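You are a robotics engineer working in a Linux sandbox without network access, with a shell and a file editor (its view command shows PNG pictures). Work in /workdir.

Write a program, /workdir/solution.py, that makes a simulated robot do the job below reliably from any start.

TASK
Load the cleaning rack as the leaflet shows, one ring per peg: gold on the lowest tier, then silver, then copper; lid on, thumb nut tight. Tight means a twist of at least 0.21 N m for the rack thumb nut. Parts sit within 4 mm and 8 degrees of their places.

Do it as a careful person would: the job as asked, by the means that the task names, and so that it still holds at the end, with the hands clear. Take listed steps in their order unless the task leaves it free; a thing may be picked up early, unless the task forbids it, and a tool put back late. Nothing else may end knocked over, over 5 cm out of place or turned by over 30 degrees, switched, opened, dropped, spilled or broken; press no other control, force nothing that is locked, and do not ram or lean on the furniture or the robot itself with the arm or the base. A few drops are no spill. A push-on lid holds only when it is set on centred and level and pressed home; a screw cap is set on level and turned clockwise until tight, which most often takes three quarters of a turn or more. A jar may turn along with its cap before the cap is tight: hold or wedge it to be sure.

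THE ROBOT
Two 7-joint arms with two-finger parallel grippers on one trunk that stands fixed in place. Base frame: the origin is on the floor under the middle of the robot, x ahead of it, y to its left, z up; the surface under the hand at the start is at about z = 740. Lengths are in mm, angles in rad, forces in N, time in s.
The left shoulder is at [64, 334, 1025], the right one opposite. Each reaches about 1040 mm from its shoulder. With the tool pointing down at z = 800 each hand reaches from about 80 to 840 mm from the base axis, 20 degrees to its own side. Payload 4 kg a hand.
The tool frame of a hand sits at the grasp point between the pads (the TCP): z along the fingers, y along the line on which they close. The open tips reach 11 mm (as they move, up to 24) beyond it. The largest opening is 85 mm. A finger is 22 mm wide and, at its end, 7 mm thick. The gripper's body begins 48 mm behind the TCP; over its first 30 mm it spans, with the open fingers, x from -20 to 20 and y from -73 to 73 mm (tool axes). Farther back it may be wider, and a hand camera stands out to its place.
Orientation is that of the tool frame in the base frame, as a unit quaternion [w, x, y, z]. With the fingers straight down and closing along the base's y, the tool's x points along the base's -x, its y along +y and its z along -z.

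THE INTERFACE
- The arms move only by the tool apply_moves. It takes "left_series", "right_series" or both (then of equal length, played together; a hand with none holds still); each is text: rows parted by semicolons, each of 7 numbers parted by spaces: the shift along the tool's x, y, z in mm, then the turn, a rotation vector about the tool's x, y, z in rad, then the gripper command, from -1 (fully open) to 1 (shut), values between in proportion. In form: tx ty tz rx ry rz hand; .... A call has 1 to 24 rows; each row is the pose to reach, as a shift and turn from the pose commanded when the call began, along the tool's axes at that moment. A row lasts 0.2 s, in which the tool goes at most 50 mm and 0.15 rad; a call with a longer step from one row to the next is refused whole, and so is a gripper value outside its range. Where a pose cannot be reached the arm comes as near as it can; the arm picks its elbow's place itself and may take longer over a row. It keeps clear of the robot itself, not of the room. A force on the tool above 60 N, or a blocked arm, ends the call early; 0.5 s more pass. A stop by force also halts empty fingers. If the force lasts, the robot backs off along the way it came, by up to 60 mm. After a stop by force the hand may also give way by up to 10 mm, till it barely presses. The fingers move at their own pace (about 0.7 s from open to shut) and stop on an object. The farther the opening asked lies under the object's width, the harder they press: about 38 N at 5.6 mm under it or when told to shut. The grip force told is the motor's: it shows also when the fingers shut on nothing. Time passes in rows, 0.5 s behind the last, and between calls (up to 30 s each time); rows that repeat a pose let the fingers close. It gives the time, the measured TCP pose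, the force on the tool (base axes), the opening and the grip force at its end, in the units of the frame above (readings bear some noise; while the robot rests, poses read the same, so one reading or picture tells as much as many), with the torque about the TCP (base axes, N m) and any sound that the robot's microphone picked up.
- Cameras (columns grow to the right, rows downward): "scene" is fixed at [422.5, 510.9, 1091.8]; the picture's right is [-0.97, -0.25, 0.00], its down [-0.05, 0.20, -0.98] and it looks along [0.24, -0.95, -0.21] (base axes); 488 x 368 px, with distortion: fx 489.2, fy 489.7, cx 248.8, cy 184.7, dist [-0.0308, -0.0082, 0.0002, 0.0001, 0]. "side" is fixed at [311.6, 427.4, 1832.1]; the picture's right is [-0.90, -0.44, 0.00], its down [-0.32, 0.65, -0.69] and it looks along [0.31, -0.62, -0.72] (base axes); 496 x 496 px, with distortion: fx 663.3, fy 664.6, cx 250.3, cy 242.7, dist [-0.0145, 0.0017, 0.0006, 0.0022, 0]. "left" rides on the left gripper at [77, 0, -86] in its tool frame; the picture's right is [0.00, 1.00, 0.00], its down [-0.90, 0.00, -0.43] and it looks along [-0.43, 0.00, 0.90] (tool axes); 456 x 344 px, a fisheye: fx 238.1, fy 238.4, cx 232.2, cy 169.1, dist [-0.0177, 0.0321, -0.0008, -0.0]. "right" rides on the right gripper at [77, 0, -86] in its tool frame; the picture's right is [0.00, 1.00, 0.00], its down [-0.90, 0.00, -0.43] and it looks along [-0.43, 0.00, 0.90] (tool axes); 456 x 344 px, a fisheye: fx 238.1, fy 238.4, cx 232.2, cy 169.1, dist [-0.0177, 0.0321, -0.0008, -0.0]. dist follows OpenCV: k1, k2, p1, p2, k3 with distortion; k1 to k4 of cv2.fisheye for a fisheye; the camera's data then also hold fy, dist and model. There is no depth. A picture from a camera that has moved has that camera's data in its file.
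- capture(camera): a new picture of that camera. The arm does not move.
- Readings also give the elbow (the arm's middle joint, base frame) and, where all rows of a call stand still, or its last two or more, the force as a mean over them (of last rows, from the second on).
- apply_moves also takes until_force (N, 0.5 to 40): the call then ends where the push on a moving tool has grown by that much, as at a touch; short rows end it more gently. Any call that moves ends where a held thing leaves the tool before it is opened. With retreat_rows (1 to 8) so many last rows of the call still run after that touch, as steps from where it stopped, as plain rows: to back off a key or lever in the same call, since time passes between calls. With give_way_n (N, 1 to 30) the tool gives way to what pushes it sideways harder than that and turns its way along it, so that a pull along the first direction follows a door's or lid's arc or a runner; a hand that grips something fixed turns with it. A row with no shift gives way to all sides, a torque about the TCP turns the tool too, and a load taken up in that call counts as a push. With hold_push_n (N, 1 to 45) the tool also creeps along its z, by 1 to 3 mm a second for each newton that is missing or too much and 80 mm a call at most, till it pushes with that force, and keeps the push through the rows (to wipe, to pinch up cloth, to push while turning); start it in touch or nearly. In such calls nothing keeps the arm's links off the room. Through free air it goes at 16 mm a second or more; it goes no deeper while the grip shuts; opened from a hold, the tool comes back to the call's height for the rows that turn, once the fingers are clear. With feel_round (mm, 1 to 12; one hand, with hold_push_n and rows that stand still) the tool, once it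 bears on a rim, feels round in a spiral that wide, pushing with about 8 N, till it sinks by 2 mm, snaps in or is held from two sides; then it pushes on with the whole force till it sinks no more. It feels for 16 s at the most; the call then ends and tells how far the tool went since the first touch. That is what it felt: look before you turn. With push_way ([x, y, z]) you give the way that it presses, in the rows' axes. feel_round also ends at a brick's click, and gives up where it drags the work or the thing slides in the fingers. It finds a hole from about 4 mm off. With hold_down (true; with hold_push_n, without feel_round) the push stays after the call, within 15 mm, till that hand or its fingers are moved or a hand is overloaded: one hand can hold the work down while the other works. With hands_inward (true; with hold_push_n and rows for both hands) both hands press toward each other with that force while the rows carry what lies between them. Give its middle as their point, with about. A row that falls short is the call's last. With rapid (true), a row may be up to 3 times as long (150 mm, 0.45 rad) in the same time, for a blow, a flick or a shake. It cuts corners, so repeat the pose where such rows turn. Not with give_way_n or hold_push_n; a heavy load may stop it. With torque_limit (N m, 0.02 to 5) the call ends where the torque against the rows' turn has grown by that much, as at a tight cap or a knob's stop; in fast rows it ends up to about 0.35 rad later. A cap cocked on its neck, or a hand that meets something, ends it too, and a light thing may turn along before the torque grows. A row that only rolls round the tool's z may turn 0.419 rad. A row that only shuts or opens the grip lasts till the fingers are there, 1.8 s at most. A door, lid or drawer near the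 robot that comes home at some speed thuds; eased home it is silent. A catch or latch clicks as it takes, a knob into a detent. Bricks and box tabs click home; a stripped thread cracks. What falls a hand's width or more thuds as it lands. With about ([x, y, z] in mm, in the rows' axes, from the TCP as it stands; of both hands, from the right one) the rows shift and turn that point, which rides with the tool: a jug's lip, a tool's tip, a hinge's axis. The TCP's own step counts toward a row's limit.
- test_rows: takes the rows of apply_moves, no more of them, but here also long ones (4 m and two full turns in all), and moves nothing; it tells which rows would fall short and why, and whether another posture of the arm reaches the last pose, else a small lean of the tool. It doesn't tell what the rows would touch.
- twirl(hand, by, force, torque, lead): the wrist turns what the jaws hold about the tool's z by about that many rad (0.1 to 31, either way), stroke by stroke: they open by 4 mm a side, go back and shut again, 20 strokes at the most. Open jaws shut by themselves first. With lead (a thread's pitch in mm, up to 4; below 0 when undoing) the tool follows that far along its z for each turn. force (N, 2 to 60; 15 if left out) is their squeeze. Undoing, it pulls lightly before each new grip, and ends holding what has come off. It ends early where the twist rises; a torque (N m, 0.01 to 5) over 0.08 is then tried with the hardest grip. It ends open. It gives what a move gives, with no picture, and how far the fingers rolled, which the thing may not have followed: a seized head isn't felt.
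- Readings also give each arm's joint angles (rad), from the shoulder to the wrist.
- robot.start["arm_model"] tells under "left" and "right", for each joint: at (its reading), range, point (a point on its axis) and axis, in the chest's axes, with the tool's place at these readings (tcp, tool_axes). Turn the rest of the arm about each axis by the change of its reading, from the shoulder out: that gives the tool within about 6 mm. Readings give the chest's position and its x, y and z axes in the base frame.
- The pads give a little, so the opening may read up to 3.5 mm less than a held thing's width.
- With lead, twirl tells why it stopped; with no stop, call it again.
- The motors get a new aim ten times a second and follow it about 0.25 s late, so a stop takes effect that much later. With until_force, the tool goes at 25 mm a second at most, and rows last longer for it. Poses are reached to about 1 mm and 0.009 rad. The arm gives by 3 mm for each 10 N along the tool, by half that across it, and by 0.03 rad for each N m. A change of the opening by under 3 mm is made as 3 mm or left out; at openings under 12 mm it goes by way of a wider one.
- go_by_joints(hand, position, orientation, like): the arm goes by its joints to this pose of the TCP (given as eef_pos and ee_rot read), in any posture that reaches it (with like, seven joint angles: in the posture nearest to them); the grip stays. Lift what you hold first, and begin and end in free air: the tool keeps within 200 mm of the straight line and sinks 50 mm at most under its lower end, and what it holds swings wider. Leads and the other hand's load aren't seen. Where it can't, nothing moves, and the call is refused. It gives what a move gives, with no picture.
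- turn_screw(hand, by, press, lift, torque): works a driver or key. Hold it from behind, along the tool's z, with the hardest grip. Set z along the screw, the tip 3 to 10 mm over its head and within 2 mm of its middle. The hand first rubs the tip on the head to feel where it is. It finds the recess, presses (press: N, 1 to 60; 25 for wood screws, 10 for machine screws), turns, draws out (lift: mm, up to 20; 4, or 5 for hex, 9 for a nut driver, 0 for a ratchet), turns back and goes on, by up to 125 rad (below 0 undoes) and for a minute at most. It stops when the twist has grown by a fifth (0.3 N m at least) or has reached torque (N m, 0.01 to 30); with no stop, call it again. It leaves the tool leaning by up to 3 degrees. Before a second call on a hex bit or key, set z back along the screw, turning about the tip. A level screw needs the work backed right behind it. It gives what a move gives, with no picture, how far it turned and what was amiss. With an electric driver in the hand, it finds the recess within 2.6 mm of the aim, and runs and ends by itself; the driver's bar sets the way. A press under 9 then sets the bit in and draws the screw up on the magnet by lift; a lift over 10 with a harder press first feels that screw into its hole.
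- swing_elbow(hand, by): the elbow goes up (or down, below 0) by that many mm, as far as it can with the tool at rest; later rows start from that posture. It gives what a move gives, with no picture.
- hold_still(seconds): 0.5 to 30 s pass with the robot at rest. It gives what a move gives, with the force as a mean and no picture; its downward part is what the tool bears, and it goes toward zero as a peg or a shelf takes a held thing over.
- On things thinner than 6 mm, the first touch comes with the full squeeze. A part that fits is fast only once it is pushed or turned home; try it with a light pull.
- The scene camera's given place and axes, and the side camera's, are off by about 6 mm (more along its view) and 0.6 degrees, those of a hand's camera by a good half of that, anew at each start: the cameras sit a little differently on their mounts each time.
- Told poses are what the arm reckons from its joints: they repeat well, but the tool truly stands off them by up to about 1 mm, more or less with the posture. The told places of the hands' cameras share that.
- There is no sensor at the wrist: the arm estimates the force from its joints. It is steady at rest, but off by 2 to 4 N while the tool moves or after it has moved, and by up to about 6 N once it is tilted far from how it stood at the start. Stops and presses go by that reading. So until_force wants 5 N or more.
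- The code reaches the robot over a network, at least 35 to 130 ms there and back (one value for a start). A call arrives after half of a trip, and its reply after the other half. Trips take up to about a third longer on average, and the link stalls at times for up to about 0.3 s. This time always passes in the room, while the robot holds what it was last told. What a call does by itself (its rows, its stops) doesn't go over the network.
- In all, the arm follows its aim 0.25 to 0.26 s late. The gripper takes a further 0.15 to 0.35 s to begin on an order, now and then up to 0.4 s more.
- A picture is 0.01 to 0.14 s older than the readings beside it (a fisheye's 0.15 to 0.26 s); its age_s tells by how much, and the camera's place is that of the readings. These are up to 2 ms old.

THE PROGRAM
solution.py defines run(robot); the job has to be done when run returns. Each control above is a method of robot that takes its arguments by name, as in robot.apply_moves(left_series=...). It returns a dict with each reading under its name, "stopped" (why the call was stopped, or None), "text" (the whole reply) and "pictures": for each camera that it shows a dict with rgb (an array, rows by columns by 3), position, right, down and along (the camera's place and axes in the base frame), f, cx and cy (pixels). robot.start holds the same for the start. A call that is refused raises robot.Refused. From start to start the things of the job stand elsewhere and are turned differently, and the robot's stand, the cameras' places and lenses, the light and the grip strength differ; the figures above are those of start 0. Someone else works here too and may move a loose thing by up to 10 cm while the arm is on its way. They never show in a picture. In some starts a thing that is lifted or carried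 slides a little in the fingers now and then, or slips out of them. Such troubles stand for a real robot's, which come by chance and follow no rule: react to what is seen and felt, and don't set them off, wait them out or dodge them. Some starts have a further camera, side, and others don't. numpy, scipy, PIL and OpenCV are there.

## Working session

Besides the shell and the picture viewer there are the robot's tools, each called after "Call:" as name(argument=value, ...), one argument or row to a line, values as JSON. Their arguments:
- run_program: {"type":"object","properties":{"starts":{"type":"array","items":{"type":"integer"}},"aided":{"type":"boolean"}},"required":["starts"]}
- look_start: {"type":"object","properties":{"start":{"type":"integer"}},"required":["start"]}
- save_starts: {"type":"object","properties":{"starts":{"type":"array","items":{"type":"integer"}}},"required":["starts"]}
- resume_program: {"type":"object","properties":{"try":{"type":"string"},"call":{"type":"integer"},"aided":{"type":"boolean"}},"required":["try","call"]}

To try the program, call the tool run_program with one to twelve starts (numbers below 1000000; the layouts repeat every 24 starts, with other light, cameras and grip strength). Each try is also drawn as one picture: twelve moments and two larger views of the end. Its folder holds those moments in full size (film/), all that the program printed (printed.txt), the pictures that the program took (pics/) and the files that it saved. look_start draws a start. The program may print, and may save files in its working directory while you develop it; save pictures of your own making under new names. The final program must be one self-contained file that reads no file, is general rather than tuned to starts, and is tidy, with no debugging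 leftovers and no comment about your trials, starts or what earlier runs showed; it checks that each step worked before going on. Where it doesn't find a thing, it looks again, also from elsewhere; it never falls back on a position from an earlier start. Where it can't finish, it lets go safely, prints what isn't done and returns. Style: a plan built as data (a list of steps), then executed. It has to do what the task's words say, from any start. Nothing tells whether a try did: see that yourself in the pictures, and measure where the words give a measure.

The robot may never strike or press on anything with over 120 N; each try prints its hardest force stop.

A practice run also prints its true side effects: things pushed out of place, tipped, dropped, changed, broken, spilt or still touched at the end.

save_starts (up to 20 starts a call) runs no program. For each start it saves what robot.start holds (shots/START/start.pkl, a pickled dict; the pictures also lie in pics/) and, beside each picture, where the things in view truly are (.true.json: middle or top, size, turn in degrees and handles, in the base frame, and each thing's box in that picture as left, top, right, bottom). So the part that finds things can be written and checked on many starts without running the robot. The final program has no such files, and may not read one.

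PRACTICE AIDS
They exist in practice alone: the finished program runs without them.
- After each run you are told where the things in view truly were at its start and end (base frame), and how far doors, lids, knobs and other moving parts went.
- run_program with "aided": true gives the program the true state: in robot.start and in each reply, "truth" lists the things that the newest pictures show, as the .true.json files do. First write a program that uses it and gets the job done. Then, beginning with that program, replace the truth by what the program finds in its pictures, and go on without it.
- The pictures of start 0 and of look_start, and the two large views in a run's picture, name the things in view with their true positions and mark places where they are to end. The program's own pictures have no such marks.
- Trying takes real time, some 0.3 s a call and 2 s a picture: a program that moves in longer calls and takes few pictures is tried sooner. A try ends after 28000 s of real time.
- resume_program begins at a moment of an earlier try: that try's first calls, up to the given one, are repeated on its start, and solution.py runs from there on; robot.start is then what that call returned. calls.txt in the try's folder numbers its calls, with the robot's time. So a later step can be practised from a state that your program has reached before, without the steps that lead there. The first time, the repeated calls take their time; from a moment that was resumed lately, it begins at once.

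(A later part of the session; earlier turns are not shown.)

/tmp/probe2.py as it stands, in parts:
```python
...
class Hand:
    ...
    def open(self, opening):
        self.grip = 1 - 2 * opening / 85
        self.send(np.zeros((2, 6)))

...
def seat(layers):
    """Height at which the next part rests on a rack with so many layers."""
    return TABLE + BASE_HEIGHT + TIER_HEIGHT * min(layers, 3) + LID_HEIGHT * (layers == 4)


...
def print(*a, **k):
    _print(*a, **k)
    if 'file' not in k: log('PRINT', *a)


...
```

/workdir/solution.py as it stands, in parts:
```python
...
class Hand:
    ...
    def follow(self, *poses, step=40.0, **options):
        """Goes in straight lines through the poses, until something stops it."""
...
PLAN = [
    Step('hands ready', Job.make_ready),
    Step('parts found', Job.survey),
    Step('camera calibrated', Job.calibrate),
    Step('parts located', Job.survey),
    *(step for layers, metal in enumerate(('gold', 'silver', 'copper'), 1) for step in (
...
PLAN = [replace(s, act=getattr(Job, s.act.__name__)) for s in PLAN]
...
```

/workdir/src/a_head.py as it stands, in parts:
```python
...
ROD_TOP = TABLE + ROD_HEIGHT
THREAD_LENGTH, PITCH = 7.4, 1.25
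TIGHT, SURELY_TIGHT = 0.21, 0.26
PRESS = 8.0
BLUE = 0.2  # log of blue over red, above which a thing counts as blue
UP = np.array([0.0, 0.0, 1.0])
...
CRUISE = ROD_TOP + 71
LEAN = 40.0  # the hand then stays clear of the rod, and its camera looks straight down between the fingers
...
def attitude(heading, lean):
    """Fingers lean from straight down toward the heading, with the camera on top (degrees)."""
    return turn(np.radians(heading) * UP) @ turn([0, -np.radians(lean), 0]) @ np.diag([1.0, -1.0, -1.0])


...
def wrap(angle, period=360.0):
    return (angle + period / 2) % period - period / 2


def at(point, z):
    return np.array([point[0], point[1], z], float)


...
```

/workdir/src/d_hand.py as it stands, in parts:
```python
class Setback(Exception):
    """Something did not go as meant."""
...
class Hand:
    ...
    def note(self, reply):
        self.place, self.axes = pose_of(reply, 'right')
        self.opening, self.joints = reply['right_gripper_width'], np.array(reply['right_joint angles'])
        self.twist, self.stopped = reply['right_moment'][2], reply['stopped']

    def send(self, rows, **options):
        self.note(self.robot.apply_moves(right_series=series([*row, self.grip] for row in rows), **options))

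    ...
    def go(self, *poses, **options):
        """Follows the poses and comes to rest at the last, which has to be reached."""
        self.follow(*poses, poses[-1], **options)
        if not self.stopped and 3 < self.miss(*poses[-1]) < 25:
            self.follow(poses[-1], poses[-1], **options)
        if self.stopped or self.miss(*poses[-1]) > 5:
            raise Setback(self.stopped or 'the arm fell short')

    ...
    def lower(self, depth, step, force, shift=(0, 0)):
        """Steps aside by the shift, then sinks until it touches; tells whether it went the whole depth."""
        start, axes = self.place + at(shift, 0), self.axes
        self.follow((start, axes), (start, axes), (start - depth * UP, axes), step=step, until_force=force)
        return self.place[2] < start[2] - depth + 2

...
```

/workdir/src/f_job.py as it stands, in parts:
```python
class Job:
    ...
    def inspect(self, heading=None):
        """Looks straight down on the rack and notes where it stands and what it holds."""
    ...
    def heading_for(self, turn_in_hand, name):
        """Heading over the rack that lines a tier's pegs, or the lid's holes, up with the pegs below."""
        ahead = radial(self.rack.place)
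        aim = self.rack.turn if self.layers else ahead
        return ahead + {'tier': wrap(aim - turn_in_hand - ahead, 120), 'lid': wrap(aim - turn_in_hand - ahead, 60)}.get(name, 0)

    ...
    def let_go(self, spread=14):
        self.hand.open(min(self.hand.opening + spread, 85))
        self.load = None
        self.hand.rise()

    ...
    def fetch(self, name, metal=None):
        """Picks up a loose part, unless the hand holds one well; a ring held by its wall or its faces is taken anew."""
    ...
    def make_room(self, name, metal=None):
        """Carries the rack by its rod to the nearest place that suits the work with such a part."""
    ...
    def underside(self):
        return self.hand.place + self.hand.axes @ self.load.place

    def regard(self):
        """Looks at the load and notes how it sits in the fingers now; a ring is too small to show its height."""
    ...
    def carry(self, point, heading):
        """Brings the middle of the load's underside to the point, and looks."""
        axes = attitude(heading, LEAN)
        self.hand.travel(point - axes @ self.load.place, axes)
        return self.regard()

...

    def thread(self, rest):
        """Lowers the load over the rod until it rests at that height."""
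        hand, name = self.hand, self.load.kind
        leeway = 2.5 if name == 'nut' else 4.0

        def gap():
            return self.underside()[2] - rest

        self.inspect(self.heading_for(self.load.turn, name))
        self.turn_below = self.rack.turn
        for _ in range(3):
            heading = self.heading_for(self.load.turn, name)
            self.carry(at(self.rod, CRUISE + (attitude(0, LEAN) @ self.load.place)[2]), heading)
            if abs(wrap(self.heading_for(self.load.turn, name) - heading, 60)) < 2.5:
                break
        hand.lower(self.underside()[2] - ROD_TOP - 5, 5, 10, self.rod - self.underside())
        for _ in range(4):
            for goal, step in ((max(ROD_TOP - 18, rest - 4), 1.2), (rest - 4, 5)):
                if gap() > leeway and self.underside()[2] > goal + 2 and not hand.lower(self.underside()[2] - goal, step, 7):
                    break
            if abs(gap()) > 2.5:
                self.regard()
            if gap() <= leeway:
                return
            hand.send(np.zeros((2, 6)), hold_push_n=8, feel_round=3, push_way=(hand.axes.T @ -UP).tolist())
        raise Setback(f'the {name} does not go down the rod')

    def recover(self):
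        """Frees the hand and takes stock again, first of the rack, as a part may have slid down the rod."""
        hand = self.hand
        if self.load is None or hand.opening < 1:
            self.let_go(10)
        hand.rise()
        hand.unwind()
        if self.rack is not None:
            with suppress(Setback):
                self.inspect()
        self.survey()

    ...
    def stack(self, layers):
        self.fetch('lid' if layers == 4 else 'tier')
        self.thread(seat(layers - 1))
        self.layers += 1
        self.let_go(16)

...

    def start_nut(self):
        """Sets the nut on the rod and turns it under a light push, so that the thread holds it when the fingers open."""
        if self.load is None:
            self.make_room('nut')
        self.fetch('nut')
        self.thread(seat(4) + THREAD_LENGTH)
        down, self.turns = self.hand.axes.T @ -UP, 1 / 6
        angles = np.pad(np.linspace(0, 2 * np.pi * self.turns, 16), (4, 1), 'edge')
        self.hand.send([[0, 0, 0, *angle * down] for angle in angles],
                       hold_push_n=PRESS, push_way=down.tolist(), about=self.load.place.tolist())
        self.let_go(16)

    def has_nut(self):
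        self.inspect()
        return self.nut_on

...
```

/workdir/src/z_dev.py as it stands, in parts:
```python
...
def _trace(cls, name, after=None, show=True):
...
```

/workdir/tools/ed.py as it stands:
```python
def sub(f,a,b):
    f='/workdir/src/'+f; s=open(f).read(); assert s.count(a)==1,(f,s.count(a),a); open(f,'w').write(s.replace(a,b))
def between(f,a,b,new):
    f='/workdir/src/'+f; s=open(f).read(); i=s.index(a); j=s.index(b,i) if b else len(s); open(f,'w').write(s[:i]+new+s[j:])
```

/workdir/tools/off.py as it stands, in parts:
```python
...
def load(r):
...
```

```bash
cd /workdir; for d in runs/058_start{530647,112370,788126,944301}; do echo "--- $d"; grep -B3 -A3 "about" $d/moves.txt | cut -c1-190; done; cat tools/build.py; cat tools/ed.py; sed -n 1,171p src/z_dev.py | grep -n "thread\|wrap\|traced\|for name" 
```

```text
--- runs/058_start530647
 726.0 #390 thread n 10 [ 672.  -352.2  907.2] h -0 l 40 q [ -4  31  -2 110   8   0  -7] f [-1.7  0.6  3.1] mz 0.08 w 30.4 28.7 {'until_force': 10}  
 729.0 #391 thread n 13 [ 671.9 -351.6  901.8] h -0 l 40 q [ -4  31  -2 110   8  -2  -7] f [-2.2  1.9  4. ] mz -0.05 w 30.4 29.2 {'until_force': 7} stopped in row 12 (right hand): the force 
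 746.2 #393 thread n 2 [ 671.2 -351.5  897.6] h -0 l 41 q [ -2  32   0 112   7  -4  -6] f [-2.5 -2.4  8.9] mz -0.05 w 30.4 28.8 {'hold_push_n': 8, 'feel_round': 3}  ['the right tool went sin
 751.0 #394 start_nut n 21 [ 674.6 -344.7  897.7] h -60 l 41 q [ 50  60  67  85 -21  44 -57] f [-0.7 -2.4  8.4] mz 0.03 w 30.4 28.9 {'hold_push_n': 8.0, 'about': [-12.662598475462957, -1.364
 752.7 #395 start_nut n 2 [ 674.6 -344.7  897.4] h -60 l 41 q [ 50  60  67  86 -21  43 -57] f [-2.1  2.7  1.3] mz 0.05 w 46.0 0.1   
 753.9 #396 start_nut n 3 [ 673.5 -339.9  940.4] h -60 l 40 q [ 51  56  69  83 -19  49 -56] f [-1.2  2.2 -0.7] mz -0.07 w 46.0 0.1   
 754.8 #397 start_nut n 2 [ 674.8 -345.2  944.4] h -60 l 41 q [ 51  56  69  83 -19  48 -56] f [0.4 2.  0.1] mz -0.03 w 46.0 0.0   
--- runs/058_start112370
 697.3 #373 thread n 10 [ 737.6 -329.6  907. ] h -0 l 40 q [-2 37 -2 97 10  6 -9] f [1.6 0.  1.5] mz -0.03 w 30.4 38.5 {'until_force': 10}  
 700.6 #374 thread n 14 [ 737.1 -329.7  899.8] h -0 l 40 q [-2 37 -2 97 10  6 -9] f [-0.3 -0.2  0.8] mz 0.12 w 30.4 38.9 {'until_force': 7} stopped in row 13 (right hand): the force on the t
 718.0 #376 thread n 2 [ 736.7 -329.   897.2] h -1 l 41 q [  1  38   1  98   9   3 -10] f [-0.5 -5.9  9.1] mz 0.16 w 30.4 38.8 {'hold_push_n': 8, 'feel_round': 3}  ['the right tool went sinc
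 722.7 #377 start_nut n 21 [ 738.2 -322.4  896.8] h -61 l 40 q [ 41  61  56  68 -10  52 -67] f [-1.2 -6.4  7.6] mz -0.09 w 30.4 39.0 {'hold_push_n': 8.0, 'about': [-12.617484754725488, -0.78
 724.5 #378 start_nut n 2 [ 738.5 -322.2  896.6] h -61 l 40 q [ 41  61  56  67 -10  52 -67] f [ 2.4 -1.2 -1.4] mz -0.1 w 46.9 0.2   
 725.6 #379 start_nut n 3 [ 738.6 -317.9  938.7] h -61 l 40 q [ 41  58  56  64  -9  58 -66] f [ 1.7 -1.2 -2.2] mz -0.06 w 46.9 0.1   
 726.6 #380 start_nut n 2 [ 738.8 -321.8  944.4] h -61 l 40 q [ 41  57  56  65  -9  57 -65] f [ 2.5 -0.7 -3.2] mz -0.14 w 46.9 0.1   
--- runs/058_start788126
 713.1 #363 thread n 6 [ 736.  -347.8  946. ] h 0 l 40 q [-5 33 -5 95 10 12 -8] f [ 1.6 -0.5  0.5] mz 0.01 w 30.1 23.6   
 715.8 #365 thread n 10 [ 736.3 -347.2  906.6] h 0 l 40 q [-4 37 -3 97 10  6 -9] f [ 0.2 -0.5 -0.2] mz 0.23 w 30.1 24.2 {'until_force': 10}  
 719.2 #366 thread n 13 [ 736.3 -346.3  900.1] h 0 l 40 q [-3 37 -3 98 10  5 -9] f [ 1.1 -0.3 -0.5] mz 0.18 w 30.1 23.5 {'until_force': 7} stopped in row 13 (right hand): the force on the to
 724.0 #367 start_nut n 21 [ 739.3 -340.9  897.2] h -61 l 40 q [ 39  61  55  69 -10  51 -67] f [-1.   0.8  8. ] mz -0.1 w 30.1 23.6 {'hold_push_n': 8.0, 'about': [-13.265037709898701, 1.4030
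 725.8 #368 start_nut n 2 [ 739.2 -340.9  897.3] h -61 l 40 q [ 39  61  55  69 -10  51 -67] f [ 3.  -1.4  1.1] mz -0.11 w 46.5 0.0   
 727.0 #369 start_nut n 3 [ 740.7 -342.4  940.2] h -61 l 40 q [ 39  57  56  66  -9  56 -65] f [ 3.1 -1.3  0.1] mz -0.12 w 46.5 0.0   
 728.0 #370 start_nut n 2 [ 738.7 -340.4  945.8] h -61 l 40 q [ 39  57  56  66  -9  56 -65] f [ 3.1 -2.1  0.1] mz -0.18 w 46.5 0.1   
--- runs/058_start944301
 699.6 #364 thread n 6 [ 736.3 -342.4  945.7] h 0 l 40 q [  8  33  14  95 -34  14  31] f [-0.9 -0.8  0.4] mz -0.14 w 30.2 20.7   
 702.3 #366 thread n 10 [ 736.6 -343.8  906.4] h 0 l 40 q [  3  37   7  98 -35   7  34] f [ 0.1 -2.9  1.1] mz 0.33 w 30.2 21.2 {'until_force': 10}  
 705.3 #367 thread n 13 [ 735.9 -342.9  900.2] h 0 l 40 q [  3  37   6  98 -35   6  34] f [-3.4 -2.7  0.6] mz 0.27 w 30.2 20.7 {'until_force': 7} stopped in row 12 (right hand): the force on
 710.1 #368 start_nut n 21 [ 738.4 -337.5  897.1] h -61 l 40 q [ 45  70  77  69 -37  56 -50] f [-4.2  0.2  6.9] mz -0.07 w 30.2 20.5 {'hold_push_n': 8.0, 'about': [-12.998554305508046, -0.71
 711.9 #369 start_nut n 2 [ 738.2 -337.5  897.1] h -61 l 40 q [ 45  70  77  69 -37  56 -50] f [ 0.6  0.8 -0.4] mz 0.0 w 46.1 0.0   
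 713.1 #370 start_nut n 3 [ 739.5 -337.5  939.7] h -60 l 40 q [ 45  66  78  66 -34  61 -50] f [-0.9  1.   0.5] mz -0.09 w 46.1 0.1   
 714.1 #371 start_nut n 2 [ 738.5 -337.   944.8] h -61 l 40 q [ 45  66  78  67 -34  60 -50] f [-0.5 -0.1  0.4] mz -0.05 w 46.1 0.2   
"""build.py [final] | build.py resume RUN 'goal' """
import sys,glob,pickle,os
src=''.join(open(f).read() for f in sorted(glob.glob('/workdir/src/[a-y]_*.py')))
mode=sys.argv[1] if len(sys.argv)>1 else 'dev'
if mode!='final': src+=open('/workdir/src/z_dev.py').read()
if mode=='resume':
    f=open(f'/workdir/runs/{sys.argv[2]}/states.pkl','rb')
    while True:
        st=pickle.load(f)
        if st[0]==sys.argv[3]: break
    print('call',st[1])
    src+=f'''
def RESUME(job):
    goal, calls, state, job.hand.mount, job.hand.grip = pickle.loads({pickle.dumps(st)!r})
    for k, v in state.items():
        setattr(job, k, [Part(**p) for p in v] if k == 'loose' else Part(**v) if isinstance(v, dict) else v)
    DEV['calls'] = calls
    del PLAN[:[s.goal for s in PLAN].index(goal)]
    if {bool(os.environ.get('LOOK'))}: job.inspect()
    {'_plant(job, goal.split()[0], %s)' % os.environ['PLANT'] if os.environ.get('PLANT') else ''}
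'''
if os.environ.get('UNTIL') and mode!='final': src+='del PLAN[[s.goal for s in PLAN].index(%r)+1:]\n'%os.environ['UNTIL']
if os.environ.get('ATT') and mode!='final': src+='ATTEMPTS = %s\n'%os.environ['ATT']
if os.environ.get('SHOVE') and mode!='final': src+='PLAN.insert(4, Step("shove", _shove, None, (%s)))\n'%os.environ['SHOVE']
if os.environ.get('DROP') and mode!='final': src+='DROP = dict(%s)\n'%os.environ['DROP']
open('/workdir/solution.py','w').write(src); compile(src,'solution.py','exec'); print(mode,len(src.splitlines()),'lines')
def sub(f,a,b):
    f='/workdir/src/'+f; s=open(f).read(); assert s.count(a)==1,(f,s.count(a),a); open(f,'w').write(s.replace(a,b))
def between(f,a,b,new):
    f='/workdir/src/'+f; s=open(f).read(); i=s.index(a); j=s.index(b,i) if b else len(s); open(f,'w').write(s[:i]+new+s[j:])
68:                    print('%6.1f #%d' % (r['clock'], DEV['calls']), DEV.get('tag'), 'n', kw.get('right_series', '').count(';') + 1, p, 'h %.0f l %.0f' % (wrap(bearing(R[:, 0]) - radial(p)), np.degrees(np.arccos(min(1, -R[2, 2])))),
80:    @functools.wraps(fn)
81:    def wrapped(self, *a, **k):
90:    setattr(cls, name, wrapped)
106:_trace(Job, 'pinpoint', lambda j, r, p, g: (r, p, 'swing', wrap(g.heading - radial(p.place)), 'wall' * bool(g.aside)))
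110:for _n in ('put_down', 'recover', 'turn_top', 'make_room', 'thread'): _trace(Job, _n, lambda j, r, *a: ())
```

```bash
cd /workdir; cat > /tmp/fz.py <<'E'
import re,glob,numpy as np
allv=[];per=[]
for f in sorted(glob.glob('runs/0[2-5]*_start*/moves.txt')):
    v=[]
    for l in open(f):
        m=re.search(r'\[\s*([-\d.]+)\s+([-\d.]+)\s+([-\d.]+)\s*\] h (-?\d+) l (\d+) q .* f \[\s*([-\d.]+)\s+([-\d.]+)\s+([-\d.]+)\s*\] mz \S+ w (\S+) (\S+)',l)
        if not m: continue
        x,y,z,h,le,fx,fy,fz,w,g=map(float,m.groups())
        if 38<=le<=42 and z>930 and (g<2 or abs(w-22)<2) and 'stopped' not in l and x>640: v.append((h,fz))
    if len(v)>30:
        v=np.array(v); allv.append(v); per.append((v[:,1].mean(),v[:,1].std(),v[:,1].min(),v[:,1].max()))
per=np.array(per); a=np.vstack(allv)
print(len(per),len(a)); print('run means',np.percentile(per[:,0],[0,5,50,95,100]).round(1),'sd',per[:,1].mean().round(2))
print('all',np.percentile(a[:,1],[0,0.1,1,5,50,95,99,99.9,100]).round(1))
b=a[a[:,0]<-40]; print('h<-40',len(b),np.percentile(b[:,1],[0,1,5,50,95,99,100]).round(1))
E
python3 /tmp/fz.py
```

```text
77 3970
run means [-2.8 -1.4 -0.1  1.5  2.4] sd 0.89
all [-4.6 -4.  -3.2 -2.2  0.1  2.2  3.1  3.9  6.1]
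h<-40 1048 [-3.7 -3.  -2.3  0.   2.   3.1  6.1]
```

```bash
cd /workdir; cp -r src /tmp/src_before_tug; python3 - <<'E'
exec(open('/workdir/tools/ed.py').read())
between('f_job.py','    def thread(self, rest):','    def recover(self):','''    def thread(self, rest, is_home):
        """Lowers the load over the rod toward that height, and feels for the rod until the load is home."""
        hand, name = self.hand, self.load.kind
        self.inspect(self.heading_for(self.load.turn, name))
        self.turn_below = self.rack.turn
        for _ in range(3):
            heading = self.heading_for(self.load.turn, name)
            self.carry(at(self.rod, CRUISE + (attitude(0, LEAN) @ self.load.place)[2]), heading)
            if abs(wrap(self.heading_for(self.load.turn, name) - heading, 60)) < 2.5:
                break
        hand.lower(self.underside()[2] - ROD_TOP - 5, 5, 10, self.rod - self.underside())
        for _ in range(4):
            for goal, step in ((max(ROD_TOP - 18, rest - 4), 1.2), (rest - 4, 5)):
                height = self.underside()[2]
                if height > max(rest + 4, goal + 2) and not hand.lower(height - goal, step, 7):
                    break
            if is_home():
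                return
            hand.send(np.zeros((2, 6)), hold_push_n=PRESS, feel_round=3, push_way=(hand.axes.T @ -UP).tolist())
        raise Setback(f'the {name} does not go down the rod')

    def rests_on_stack(self):
        if abs(self.underside()[2] - seat(self.layers)) > 2.5:
            self.regard()
        return self.underside()[2] <= seat(self.layers) + 4

    def bites(self):
        """Turns the nut a little under a light push; tells whether the thread then holds it against a light pull."""
        hand = self.hand
        start, down = (hand.place, hand.axes), hand.axes.T @ -UP
        angles = np.pad(np.linspace(0, 2 * np.pi * FIRST_TURN, 16), (4, 1), 'edge')
        hand.send([[0, 0, 0, *angle * down] for angle in angles],
                  hold_push_n=PRESS, push_way=down.tolist(), about=self.load.place.tolist())
        turned = hand.place, hand.axes
        hand.go((hand.place + 6 * UP, hand.axes), step=1.5)
        holds = hand.weight > RACK_WEIGHT / 2
        if holds:
            hand.go((turned[0] + UP, turned[1]), step=1)
        else:
            hand.go((at(start[0], hand.place[2]), start[1]))
        return holds

''')
sub('f_job.py',"self.thread(seat(layers - 1))","self.thread(seat(layers - 1), self.rests_on_stack)")
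between('f_job.py','    def start_nut(self):','    def has_nut(self):','''    def start_nut(self):
        if self.load is None:
            self.make_room('nut')
        self.fetch('nut')
        self.thread(seat(4) + THREAD_LENGTH, self.bites)
        self.turns = FIRST_TURN
        self.let_go(16)

''')
sub('a_head.py',"THREAD_LENGTH, PITCH = 7.4, 1.25","THREAD_LENGTH, PITCH, FIRST_TURN = 7.4, 1.25, 1 / 6")
sub('a_head.py',"PRESS = 8.0","PRESS, RACK_WEIGHT = 8.0, 9.0")
sub('d_hand.py',"        self.twist, self.stopped = reply['right_moment'][2], reply['stopped']",
"        self.twist, self.weight = reply['right_moment'][2], -reply['right_contact_force'][2]\n        self.stopped = reply['stopped']")
E
grep -n "def seat" -A3 src/*.py; sed -n 95,125p src/z_dev.py; python3 tools/build.py resume 058_start205931 'thumb nut on the rod'
```

```text
src/e_bench.py:43:def seat(layers):
src/e_bench.py-44-    """Height at which the next part rests on a rack with so many layers."""
src/e_bench.py-45-    return TABLE + BASE_HEIGHT + TIER_HEIGHT * min(layers, 3) + LID_HEIGHT * (layers == 4)
src/e_bench.py-46-
    return (j.rod - t[0]['centre'])[:2] if t else ''


def _rackstate(j):
    return [(t['name'].split()[-2 if 'ring' in t['name'] else -1], t['foot_top_z'][0], t['yaw'], t['tilt']) for t in DEV['truth'] if apart(t['centre'], j.rack.place) < 40][-4:]


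_trace(Job, 'survey', lambda j, r: ('rack', j.rack, [(p.metal or p.kind, int(p.place[0]), int(p.place[1]), round(float(p.score), 1)) for p in j.loose]))
_trace(Job, 'calibrate', lambda j, r: (j.hand.mount[:3], 1000 * j.hand.mount[3:]))
_trace(Job, 'sight', lambda j, r, *a: (r,))
_trace(Job, 'inspect', lambda j, r, *a: ('L', j.layers, j.rack, 'rod', (j.rod - j.rack.place)[:2], 'e', _rod(j), 'free', len(j.free_pegs), 'nut', j.nut_on, *[('STRAY', p) for p in j.loose if j.is_stray(p)]))
_trace(Job, 'pinpoint', lambda j, r, p, g: (r, p, 'swing', wrap(g.heading - radial(p.place)), 'wall' * bool(g.aside)))
_trace(Job, 'regard', lambda j, r, *a: (replace(j.load, place=j.underside()), 'hold', j.load.place, 'tilt', (_near(replace(j.load, place=j.underside())) or {}).get('tilt')))
_trace(Job, 'pinch', lambda j, r, *a: (j.hand.opening, 'touched %.1f' % r if r else ''))
_trace(Hand, 'lower', lambda h, r, d, *a: (np.array(a[2])[:2] if a[2:] else '', d, r, 'z', h.place[2]))
for _n in ('put_down', 'recover', 'turn_top', 'make_room', 'thread'): _trace(Job, _n, lambda j, r, *a: ())
for _n in ('stack', 'load_peg', 'start_nut', 'make_ready', 'withdraw', 'line_up'): _trace(Job, _n, show=False)
_trace(Hand, 'unwind', lambda h, r: (np.degrees(h.joints).round(),))
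_trace(Job, 'tighten', lambda j, r: ('turns', j.turns, 'tightness', j.tightness))
PLAN = [replace(s, act=getattr(Job, s.act.__name__)) for s in PLAN]
_carry_out, _run, _print, _init = carry_out, run, print, Job.__init__


def _newinit(self, robot):
    _init(self, robot); DEV['job'] = self
    if RESUME: RESUME(self)


Job.__init__ = _newinit


call 358
resume 1314 lines
```

```bash
cd /workdir; python3 - <<'E'
exec(open('/workdir/tools/ed.py').read())
sub('z_dev.py',"_trace(Hand, 'unwind'","_trace(Job, 'bites', lambda j, r: (r, 'z', j.hand.place[2]))\n_trace(Hand, 'unwind'")
E
python3 tools/build.py resume 058_start205931 'thumb nut on the rod'
```

```text
call 358
resume 1315 lines
```

Call:
resume_program(
  try="058_start205931",
  call=358,
  aided=true,
)

```text
start 205931: the program ran to its end; ended at 923 s after 126 calls; force stops 0; side effects: none; picture: runs/059_start205931/film.png
truly, at the start (base frame, mm): cleaning rack stand middle [705.0, -389.0, 807.0], turned -85.0 degrees; peg tier middle [545.0, -494.0, 756.0], turned 130.0 degrees; plain gold ring middle [640.0, -178.0, 760.0], turned -90.0 degrees; plain gold ring middle [695.0, -282.0, 760.0], turned -90.0 degrees; plain gold ring middle [750.0, -230.0, 760.0], turned -90.0 degrees; peg tier middle [691.0, -529.0, 756.0], turned -73.0 degrees; plain silver ring middle [640.0, -230.0, 760.0], turned -90.0 degrees; plain silver ring middle [695.0, -178.0, 760.0], turned -90.0 degrees; plain silver ring middle [750.0, -282.0, 760.0], turned -90.0 degrees; peg tier middle [820.0, -545.0, 756.0], turned -40.0 degrees; plain copper ring middle [640.0, -282.0, 760.0], turned -90.0 degrees; plain copper ring middle [695.0, -230.0, 760.0], turned -90.0 degrees; plain copper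 ring middle [750.0, -178.0, 760.0], turned -90.0 degrees; rack lid middle [553.0, -334.0, 749.0], turned 64.0 degrees; rack thumb nut middle [831.0, -374.0, 749.0], turned -70.0 degrees; rouge bar middle [585.0, -65.0, 767.0], turned -96.0 degrees
truly, at the end (base frame, mm): cleaning rack stand middle [708.0, -397.0, 807.0], turned -111.0 degrees; peg tier middle [708.0, -397.0, 829.0], turned 63.0 degrees; plain gold ring middle [709.0, -366.0, 759.0], turned -179.0 degrees; plain gold ring middle [680.0, -411.0, 759.0], turned -65.0 degrees; plain gold ring middle [735.0, -414.0, 759.0], turned 59.0 degrees; peg tier middle [708.0, -397.0, 767.0], turned 177.0 degrees; plain silver ring middle [711.0, -366.0, 790.0], turned -180.0 degrees; plain silver ring middle [735.0, -415.0, 790.0], turned 64.0 degrees; plain silver ring middle [681.0, -411.0, 790.0], turned -19.0 degrees; peg tier middle [709.0, -397.0, 798.0], turned 176.0 degrees; plain copper ring middle [735.0, -412.0, 821.0], turned 63.0 degrees; plain copper ring middle [706.0, -366.0, 821.0], turned -175.0 degrees; plain copper ring middle [681.0, -415.0, 821.0], turned -58.0 degrees; rack lid middle [708.0, -397.0, 853.0], turned 63.0 degrees; rack thumb nut middle [708.0, -397.0, 871.0], turned -48.0 degrees; rouge bar middle [585.0, -65.0, 767.0], turned -96.0 degrees
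The rack is loaded and the nut took 0.32 N m.
```

```bash
cd /workdir; cat runs/059_start205931/out.txt | cut -c1-170; grep -A7 "about" runs/059_start205931/moves.txt | cut -c1-150
```

```text
    0 #358 == thumb nut on the rod
  685 #362    lower [-0.1  0.2] 19.24 True z 889.80
  686 #363   pinch 7.60 
  691 #365   lower  15 True z 890.10
  695 #369   inspect L 4 lid[ 704.9 -394.1  845. ] 0.78 h-0.0 t52 e[ 0.9 -1.1  0. ] rod [-0.2 -0. ] e [ 0.7 -1.2] free 0 nut False
  695 #369  make_room
  697 #371   sight nut[ 828.6 -374.7  748. ] 0.87 h1.6 t0 e[-2.4 -0.7  8. ]
  706 #374   sight nut[ 832.3 -375.2  740. ] 0.54 h2.7 t0 e[ 1.3 -1.2  0. ]
  706 #374  pinpoint True nut[ 832.3 -375.2  740. ] 0.87 h3.7 t0 e[ 1.3 -1.2  0. ] swing -65.06 
  710 #376   lower [ 2.9 -0.1] 34.75 True z 767.40
  711 #377  pinch 30.10 
  716 #380   inspect L 4 lid[ 704.6 -394.9  845. ] 0.81 h-0.4 t51 e[ 0.6 -1.9  0. ] rod [0. 0.] e [ 0.6 -1.8] free 0 nut False
  718 #382   regard nut[ 704.6 -396.7  919.9] 0.87 h3.7 t5 e[ 1.6 -0.7  3.9] hold [-10.9   0.5  23.4] tilt 1
  720 #383   lower [0.  1.9] 40.90 True z 904.00
  724 #384   lower  13.58 False z 897.80
  734 #388   bites True z 898.50
  734 #388  thread
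  741 #393 inspect L 4 lid[ 706.1 -394.6  845. ] 0.77 h-0.5 t51 e[ 1.1 -0.6  0. ] rod [0.5 0.4] e [ 1.6 -1.3] free 0 nut True
  741 #393 == thumb nut tight
  917 #480 tighten turns 6.14 tightness 0.32
  920 #482 inspect L 4 lid[ 709.  -396.9  845. ] 0.77 h-0.0 t33 e[1.  0.1 0. ] rod [0.6 0.4] e [1.7 0.5] free 0 nut True
  923 #484 PRINT The rack is loaded and the nut took 0.32 N m.
  923 #484 END looks 7 cpu 2.55
 728.7 #385 bites n 21 [ 701.5 -388.4  897.5] h -61 l 40 q [ 43  62  66  78 -23  49 -57] f [-1.2  0.7  6.9] mz 0.01 w 30.1 21.3 {'hold_push_n': 8.0, '
 730.2 #386 bites n 5 [ 701.6 -388.4  897.5] h -60 l 40 q [ 43  62  66  78 -23  49 -57] f [-0.9 -1.6 -2.7] mz 0.03 w 30.1 22.0   
 732.0 #387 bites n 6 [ 702.3 -389.4  902.1] h -60 l 40 q [ 42  62  66  77 -22  49 -57] f [  0.8   0.8 -10.6] mz -0.12 w 30.1 21.4   
 733.5 #388 bites n 5 [ 701.5 -388.2  898.5] h -61 l 40 q [ 43  62  67  77 -23  49 -58] f [ 0.7  1.  -9.3] mz -0.04 w 30.1 21.4   
 736.1 #389 start_nut n 2 [ 703.3 -388.7  897.7] h -61 l 40 q [ 42  62  67  77 -23  49 -58] f [ 0.3  1.4 -0.8] mz -0.08 w 46.1 0.1   
 737.3 #390 start_nut n 3 [ 701.2 -387.3  948.4] h -61 l 40 q [ 43  58  68  74 -20  54 -57] f [ 0.3  0.  -2.2] mz -0.1 w 46.1 0.0   
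 738.2 #391 start_nut n 2 [ 703.3 -388.8  945. ] h -61 l 40 q [ 42  59  68  74 -20  54 -57] f [-0.3  0.7 -1.2] mz -0.07 w 46.1 0.0   
 741.0 #392 inspect n 11 [ 647.9 -389.7  945.7] h -0 l 12 q [ 12  36  32  80 -23  58  17] f [ 1.   0.8 -0.7] mz -0.29 w 46.1 0.1   
```

```bash
cd /workdir; python3 - <<'E'
exec(open('/workdir/tools/ed.py').read())
between('f_job.py','        turned = hand.place, hand.axes\n','    def recover(self):','''        lifted = hand.place + 5 * UP, hand.axes
        for _ in range(2):  # the first lift may only take the push off
            hand.follow(lifted, lifted, step=1.5)
        if hand.weight > RACK_WEIGHT / 2:
            hand.lower(7, 1, 7)
            return True
        hand.go((at(start[0], hand.place[2]), start[1]))
        return False

''')
sub('f_job.py','''        for _ in range(4):
            for goal, step in''','''        for misses in range(4):
            if misses:
                hand.send(np.zeros((2, 6)), hold_push_n=PRESS, feel_round=3, push_way=(hand.axes.T @ -UP).tolist())
            for goal, step in''')
sub('f_job.py','''                return
            hand.send(np.zeros((2, 6)), hold_push_n=PRESS, feel_round=3, push_way=(hand.axes.T @ -UP).tolist())
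''','''                return
''')
E
sed -n '/def thread/,/def recover/p' src/f_job.py
python3 tools/build.py resume 058_start205931 'thumb nut on the rod'
# probe: make the first lowering of the nut miss the rod by 3 mm
cat >> solution.py <<'E'
del PLAN[[s.goal for s in PLAN].index('thumb nut on the rod')+1:]
_insp = Job.inspect
def _off(self, heading=None):
    _insp(self, heading)
    if heading is not None and self.load is not None: self.rod = self.rod + np.array([2.2, 2.2, 0])
Job.inspect = _off
E
```

```text
    def thread(self, rest, is_home):
        """Lowers the load over the rod toward that height, and feels for the rod until the load is home."""
        hand, name = self.hand, self.load.kind
        self.inspect(self.heading_for(self.load.turn, name))
        self.turn_below = self.rack.turn
        for _ in range(3):
            heading = self.heading_for(self.load.turn, name)
            self.carry(at(self.rod, CRUISE + (attitude(0, LEAN) @ self.load.place)[2]), heading)
            if abs(wrap(self.heading_for(self.load.turn, name) - heading, 60)) < 2.5:
                break
        hand.lower(self.underside()[2] - ROD_TOP - 5, 5, 10, self.rod - self.underside())
        for misses in range(4):
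            if misses:
                hand.send(np.zeros((2, 6)), hold_push_n=PRESS, feel_round=3, push_way=(hand.axes.T @ -UP).tolist())
            for goal, step in ((max(ROD_TOP - 18, rest - 4), 1.2), (rest - 4, 5)):
                height = self.underside()[2]
                if height > max(rest + 4, goal + 2) and not hand.lower(height - goal, step, 7):
                    break
            if is_home():
                return
        raise Setback(f'the {name} does not go down the rod')

    def rests_on_stack(self):
        if abs(self.underside()[2] - seat(self.layers)) > 2.5:
            self.regard()
        return self.underside()[2] <= seat(self.layers) + 4

    def bites(self):
        """Turns the nut a little under a light push; tells whether the thread then holds it against a light pull."""
        hand = self.hand
        start, down = (hand.place, hand.axes), hand.axes.T @ -UP
        angles = np.pad(np.linspace(0, 2 * np.pi * FIRST_TURN, 16), (4, 1), 'edge')
        hand.send([[0, 0, 0, *angle * down] for angle in angles],
                  hold_push_n=PRESS, push_way=down.tolist(), about=self.load.place.tolist())
        lifted = hand.place + 5 * UP, hand.axes
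        for _ in range(2):  # the first lift may only take the push off
            hand.follow(lifted, lifted, step=1.5)
        if hand.weight > RACK_WEIGHT / 2:
            hand.lower(7, 1, 7)
            return True
        hand.go((at(start[0], hand.place[2]), start[1]))
        return False

    def recover(self):
call 358
resume 1316 lines
```

Call:
resume_program(
  try="058_start205931",
  call=358,
  aided=true,
)

```text
start 205931: the program ran to its end; ended at 745 s after 36 calls; force stops 0; side effects: none; picture: runs/060_start205931/film.png
truly, at the start (base frame, mm): cleaning rack stand middle [705.0, -389.0, 807.0], turned -85.0 degrees; peg tier middle [545.0, -494.0, 756.0], turned 130.0 degrees; plain gold ring middle [640.0, -178.0, 760.0], turned -90.0 degrees; plain gold ring middle [695.0, -282.0, 760.0], turned -90.0 degrees; plain gold ring middle [750.0, -230.0, 760.0], turned -90.0 degrees; peg tier middle [691.0, -529.0, 756.0], turned -73.0 degrees; plain silver ring middle [640.0, -230.0, 760.0], turned -90.0 degrees; plain silver ring middle [695.0, -178.0, 760.0], turned -90.0 degrees; plain silver ring middle [750.0, -282.0, 760.0], turned -90.0 degrees; peg tier middle [820.0, -545.0, 756.0], turned -40.0 degrees; plain copper ring middle [640.0, -282.0, 760.0], turned -90.0 degrees; plain copper ring middle [695.0, -230.0, 760.0], turned -90.0 degrees; plain copper ring middle [750.0, -178.0, 760.0], turned -90.0 degrees; rack lid middle [553.0, -334.0, 749.0], turned 64.0 degrees; rack thumb nut middle [831.0, -374.0, 749.0], turned -70.0 degrees; rouge bar middle [585.0, -65.0, 767.0], turned -96.0 degrees
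truly, at the end (base frame, mm): cleaning rack stand middle [707.0, -390.0, 807.0], turned -94.0 degrees; peg tier middle [707.0, -390.0, 829.0], turned 80.0 degrees; plain gold ring middle [699.0, -360.0, 759.0], turned -162.0 degrees; plain gold ring middle [684.0, -412.0, 759.0], turned -48.0 degrees; plain gold ring middle [738.0, -398.0, 759.0], turned 76.0 degrees; peg tier middle [707.0, -390.0, 767.0], turned -166.0 degrees; plain silver ring middle [701.0, -359.0, 790.0], turned -162.0 degrees; plain silver ring middle [738.0, -399.0, 790.0], turned 81.0 degrees; plain silver ring middle [686.0, -411.0, 790.0], turned -1.0 degrees; peg tier middle [707.0, -390.0, 798.0], turned -167.0 degrees; plain copper ring middle [738.0, -395.0, 821.0], turned 81.0 degrees; plain copper ring middle [696.0, -361.0, 821.0], turned -158.0 degrees; plain copper ring middle [687.0, -415.0, 821.0], turned -41.0 degrees; rack lid middle [707.0, -390.0, 853.0], turned 80.0 degrees; rack thumb nut middle [707.0, -390.0, 878.0], turned -66.0 degrees; rouge bar middle [585.0, -65.0, 767.0], turned -96.0 degrees
The rack is loaded and the nut took 0.00 N m.
```

```bash
cd /workdir; cat runs/060_start205931/out.txt | cut -c1-170 | tail -12; grep -B3 -A7 "about" runs/060_start205931/moves.txt | cut -c1-190
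```

```text
  711 #376   lower [3.9 0.5] 34.15 True z 768.40
  712 #377  pinch 30.10 
  718 #380   inspect L 4 lid[ 705.4 -393.6  845. ] 0.77 h-0.2 t51 e[ 1.4 -1.6  0. ] rod [-0.2 -0.4] e [ 1.2 -1.9] free 0 nut False
  720 #382   regard nut[ 707.2 -392.6  920.1] 0.87 h3.7 t6 e[ 1.2 -0.6  3.1] hold [-10.7   0.6  23.1] tilt 1
  724 #383   lower [0.2 0.9] 41.09 True z 905.00
  726 #384   lower  14.99 False z 900.90
  736 #388    lower  7 False z 897.60
  736 #388   bites True z 897.60
  736 #388  thread
  742 #392 inspect L 4 lid[ 707.7 -390.5  845. ] 0.78 h-0.4 t50 e[ 0.7 -0.5  0. ] rod [0.2 0.1] e [ 1.  -0.3] free 0 nut True
  745 #394 PRINT The rack is loaded and the nut took 0.00 N m.
  745 #394 END looks 6 cpu 2.54
 719.9 #381 thread n 6 [ 700.7 -391.4  944.7] h -0 l 40 q [ -5  30   1 102  -3   9   2] f [-1.3  0.4 -0.5] mz -0.32 w 30.1 22.0   
 723.5 #383 thread n 11 [ 700.9 -390.7  905. ] h -1 l 40 q [ -5  34   0 104  -3   3   2] f [-1.  0.  0.] mz -0.24 w 30.1 21.4 {'until_force': 10}  
 726.3 #384 thread n 15 [ 700.7 -391.   900.9] h -0 l 40 q [ -5  34   0 104  -3   2   2] f [-0.4  0.3  0.9] mz -0.27 w 30.1 22.2 {'until_force': 7} stopped in row 11 (right hand): the force 
 731.0 #385 bites n 21 [ 704.1 -386.4  897.5] h -61 l 40 q [ 42  62  66  76 -22  49 -58] f [-5.4 -0.4  7.2] mz -0.08 w 30.1 21.9 {'hold_push_n': 8.0, 'about': [-10.722000467729945, 0.5643186
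 732.5 #386 bites n 5 [ 704.5 -386.4  897.7] h -61 l 40 q [ 42  62  66  76 -22  50 -58] f [-3.2 -0.4 -0.3] mz -0.08 w 30.1 22.3   
 734.1 #387 bites n 5 [ 705.4 -386.4  899.9] h -61 l 40 q [ 42  62  66  76 -22  50 -58] f [ 0.7  0.6 -9. ] mz -0.16 w 30.1 22.2   
 736.4 #388 bites n 9 [ 705.9 -385.5  897.6] h -61 l 40 q [ 42  62  66  76 -22  49 -58] f [-2.5  2.3 -0.7] mz -0.11 w 30.1 21.6 {'until_force': 7}  
 737.8 #389 start_nut n 2 [ 705.5 -386.   895.8] h -61 l 40 q [ 42  62  66  76 -22  49 -58] f [ 0.4  0.3 -1.5] mz -0.07 w 46.1 0.0   
 738.9 #390 start_nut n 3 [ 704.9 -385.5  945.3] h -61 l 40 q [ 42  58  67  74 -20  54 -57] f [ 0.2  2.  -1.2] mz -0.06 w 46.1 0.0   
 742.4 #391 inspect n 11 [ 648.5 -388.2  943.5] h -0 l 12 q [ 12  36  31  80 -23  57  17] f [ 0.4  0.6 -0.4] mz -0.22 w 46.1 0.0   
 744.0 #393 withdraw n 2 [ 648.5 -388.2  943.5] h -0 l 12 q [ 12  36  31  80 -23  57  17] f [ 0.4  0.6 -0.3] mz -0.22 w 59.9 0.0   
```

```bash
cd /workdir; sed -i 's/np.array(\[2.2, 2.2, 0\])/np.array([2.0, -2.5, 0])/' solution.py; tail -3 solution.py
```

```text
    _insp(self, heading)
    if heading is not None and self.load is not None: self.rod = self.rod + np.array([2.0, -2.5, 0])
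Job.inspect = _off
```

Call:
resume_program(
  try="058_start205931",
  call=358,
  aided=true,
)

```text
start 205931: the program ran to its end; ended at 770 s after 41 calls; force stops 0; side effects: none; picture: runs/061_start205931/film.png
truly, at the start (base frame, mm): cleaning rack stand middle [705.0, -389.0, 807.0], turned -85.0 degrees; peg tier middle [545.0, -494.0, 756.0], turned 130.0 degrees; plain gold ring middle [640.0, -178.0, 760.0], turned -90.0 degrees; plain gold ring middle [695.0, -282.0, 760.0], turned -90.0 degrees; plain gold ring middle [750.0, -230.0, 760.0], turned -90.0 degrees; peg tier middle [691.0, -529.0, 756.0], turned -73.0 degrees; plain silver ring middle [640.0, -230.0, 760.0], turned -90.0 degrees; plain silver ring middle [695.0, -178.0, 760.0], turned -90.0 degrees; plain silver ring middle [750.0, -282.0, 760.0], turned -90.0 degrees; peg tier middle [820.0, -545.0, 756.0], turned -40.0 degrees; plain copper ring middle [640.0, -282.0, 760.0], turned -90.0 degrees; plain copper ring middle [695.0, -230.0, 760.0], turned -90.0 degrees; plain copper ring middle [750.0, -178.0, 760.0], turned -90.0 degrees; rack lid middle [553.0, -334.0, 749.0], turned 64.0 degrees; rack thumb nut middle [831.0, -374.0, 749.0], turned -70.0 degrees; rouge bar middle [585.0, -65.0, 767.0], turned -96.0 degrees
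truly, at the end (base frame, mm): cleaning rack stand middle [704.0, -394.0, 807.0], turned -92.0 degrees; peg tier middle [704.0, -394.0, 829.0], turned 82.0 degrees; plain gold ring middle [695.0, -364.0, 759.0], turned -160.0 degrees; plain gold ring middle [682.0, -417.0, 759.0], turned -46.0 degrees; peg tier middle [704.0, -394.0, 767.0], turned -164.0 degrees; plain silver ring middle [697.0, -363.0, 790.0], turned -160.0 degrees; plain silver ring middle [735.0, -402.0, 790.0], turned 83.0 degrees; plain silver ring middle [683.0, -416.0, 790.0], turned 1.0 degrees; peg tier middle [704.0, -394.0, 798.0], turned -165.0 degrees; plain copper ring middle [735.0, -398.0, 821.0], turned 83.0 degrees; plain copper ring middle [692.0, -366.0, 821.0], turned -156.0 degrees; plain copper ring middle [685.0, -420.0, 821.0], turned -39.0 degrees; rack lid middle [704.0, -394.0, 853.0], turned 82.0 degrees; rack thumb nut middle [704.0, -394.0, 878.0], turned -67.0 degrees; rouge bar middle [585.0, -65.0, 767.0], turned -96.0 degrees; rouge bar middle [670.0, -65.0, 767.0], turned -81.0 degrees
The rack is loaded and the nut took 0.00 N m.
```

```bash
cd /workdir; cat runs/061_start205931/out.txt | cut -c1-170 | tail -22; grep -B2 -A7 "about" runs/061_start205931/moves.txt | cut -c1-160
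```

```text
  686 #362    lower [ 0.2 -0.2] 19.64 True z 890.40
  687 #363   pinch 7.60 
  691 #365   lower  15 True z 890.50
  695 #369   inspect L 4 lid[ 705.4 -394.2  845. ] 0.79 h0.1 t52 e[ 0.4 -1.2  0. ] rod [-0.3 -0.2] e [ 0.2 -1.4] free 0 nut False
  695 #369  make_room
  697 #371   sight nut[ 829.2 -374.4  748. ] 0.78 h4.7 t0 e[-1.8 -0.4  8. ]
  707 #374   sight nut[ 832.1 -375.   740. ] 0.63 h2.6 t0 e[ 1.1 -1.   0. ]
  707 #374  pinpoint True nut[ 832.1 -375.   740. ] 0.87 h3.7 t0 e[ 1.1 -1.   0. ] swing -65.08 
  710 #376   lower [ 3.6 -0.4] 34.45 True z 767.80
  711 #377  pinch 30.10 
  716 #380   inspect L 4 lid[ 705.1 -394.4  845. ] 0.76 h-0.6 t51 e[ 0.1 -1.4  0. ] rod [-0.   0.1] e [ 0.1 -1.4] free 0 nut False
  718 #382   regard nut[ 707.7 -398.2  919.7] 0.87 h3.7 t5 e[ 1.7 -0.2  3.7] hold [-10.3   0.4  23.6] tilt 0
  721 #383   lower [-0.6  1.3] 40.67 True z 903.50
  724 #384   lower  13.35 False z 902.00
  734 #388   bites False z 906.90
  751 #389   NOTE  ['the right tool went since the first touch: [-1.5, 3.3, -4.8]']
  762 #393    lower  7 False z 897.60
  762 #393   bites True z 897.60
  762 #393  thread
  767 #397 inspect L 4 lid[ 704.1 -395.1  845. ] 0.79 h0.0 t52 e[ 0.1 -1.1  0. ] rod [ 0.4 -0.1] e [ 0.5 -1.2] free 0 nut True
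  770 #399 PRINT The rack is loaded and the nut took 0.00 N m.
  770 #399 END looks 6 cpu 2.35
 720.9 #383 thread n 11 [ 699.4 -395.2  903.5] h 0 l 40 q [ -6  34   0 104  -3   2   4] f [-0.1  0.1  1. ] mz -0.26 w 30.1 21.3 {'until_force': 10}  
 723.5 #384 thread n 14 [ 700.6 -395.1  902. ] h 0 l 40 q [ -6  34   0 104  -3   1   4] f [-0.8  0.   1.1] mz -0.23 w 30.1 22.4 {'until_force': 7} stopped in ro
 728.2 #385 bites n 21 [ 704.4 -390.1  902. ] h -60 l 40 q [ 42  62  66  76 -22  50 -58] f [-3.7 -0.6  8.7] mz 0.01 w 30.1 21.6 {'hold_push_n': 8.0, 'about': [-
 729.8 #386 bites n 5 [ 705.1 -389.8  902.2] h -60 l 40 q [ 42  62  66  76 -22  50 -58] f [-0.8 -1.1  2.2] mz 0.01 w 30.1 22.3   
 731.3 #387 bites n 5 [ 704.2 -389.8  906.3] h -60 l 40 q [ 42  62  67  76 -22  51 -58] f [ 0.7 -0.3 -1.2] mz -0.07 w 30.1 22.2   
 734.0 #388 bites n 10 [ 700.3 -395.3  906.9] h 0 l 41 q [ -6  34   0 105  -5   1   6] f [0.  1.3 0.2] mz -0.51 w 30.1 21.6   
 751.3 #389 thread n 2 [ 699.1 -392.   897.5] h -2 l 40 q [ -4  34   2 105  -6   0   4] f [-1.4  1.1  9.7] mz -0.28 w 30.1 21.9 {'hold_push_n': 8.0, 'feel_round
 756.1 #390 bites n 21 [ 702.6 -387.3  897.4] h -61 l 40 q [ 43  63  68  77 -24  50 -57] f [-1.8  1.5  8.2] mz -0.09 w 30.1 21.6 {'hold_push_n': 8.0, 'about': [
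 757.7 #391 bites n 5 [ 702.7 -387.3  897.4] h -61 l 40 q [ 43  63  68  77 -24  50 -57] f [0.5 1.  0.7] mz -0.12 w 30.1 21.5   
 759.3 #392 bites n 5 [ 703.1 -388.9  899.2] h -61 l 40 q [ 42  63  68  76 -24  51 -57] f [ 0.3  1.1 -8.9] mz -0.08 w 30.1 21.6   
 761.6 #393 bites n 9 [ 702.9 -388.3  897.6] h -61 l 40 q [ 43  63  68  76 -24  50 -57] f [-2.7  0.8  0.1] mz -0.01 w 30.1 22.2 {'until_force': 7}  
 763.0 #394 start_nut n 2 [ 703.1 -387.6  895.5] h -61 l 41 q [ 43  64  68  77 -24  50 -57] f [0.4 1.4 0.2] mz -0.01 w 46.1 0.1   
 764.1 #395 start_nut n 3 [ 702.1 -388.5  944.4] h -61 l 40 q [ 43  60  70  74 -22  55 -56] f [ 0.4  1.  -0.7] mz -0.02 w 46.1 0.1   
 767.0 #396 inspect n 11 [ 648.2 -388.6  945.2] h 0 l 12 q [ 13  37  34  80 -25  58  19] f [ 1.2  0.4 -1.7] mz -0.2 w 46.1 0.0   
 768.5 #398 withdraw n 2 [ 648.2 -388.7  945.6] h 0 l 12 q [ 13  37  34  80 -25  58  19] f [ 1.3  0.6 -1.5] mz -0.21 w 59.9 0.1   
```

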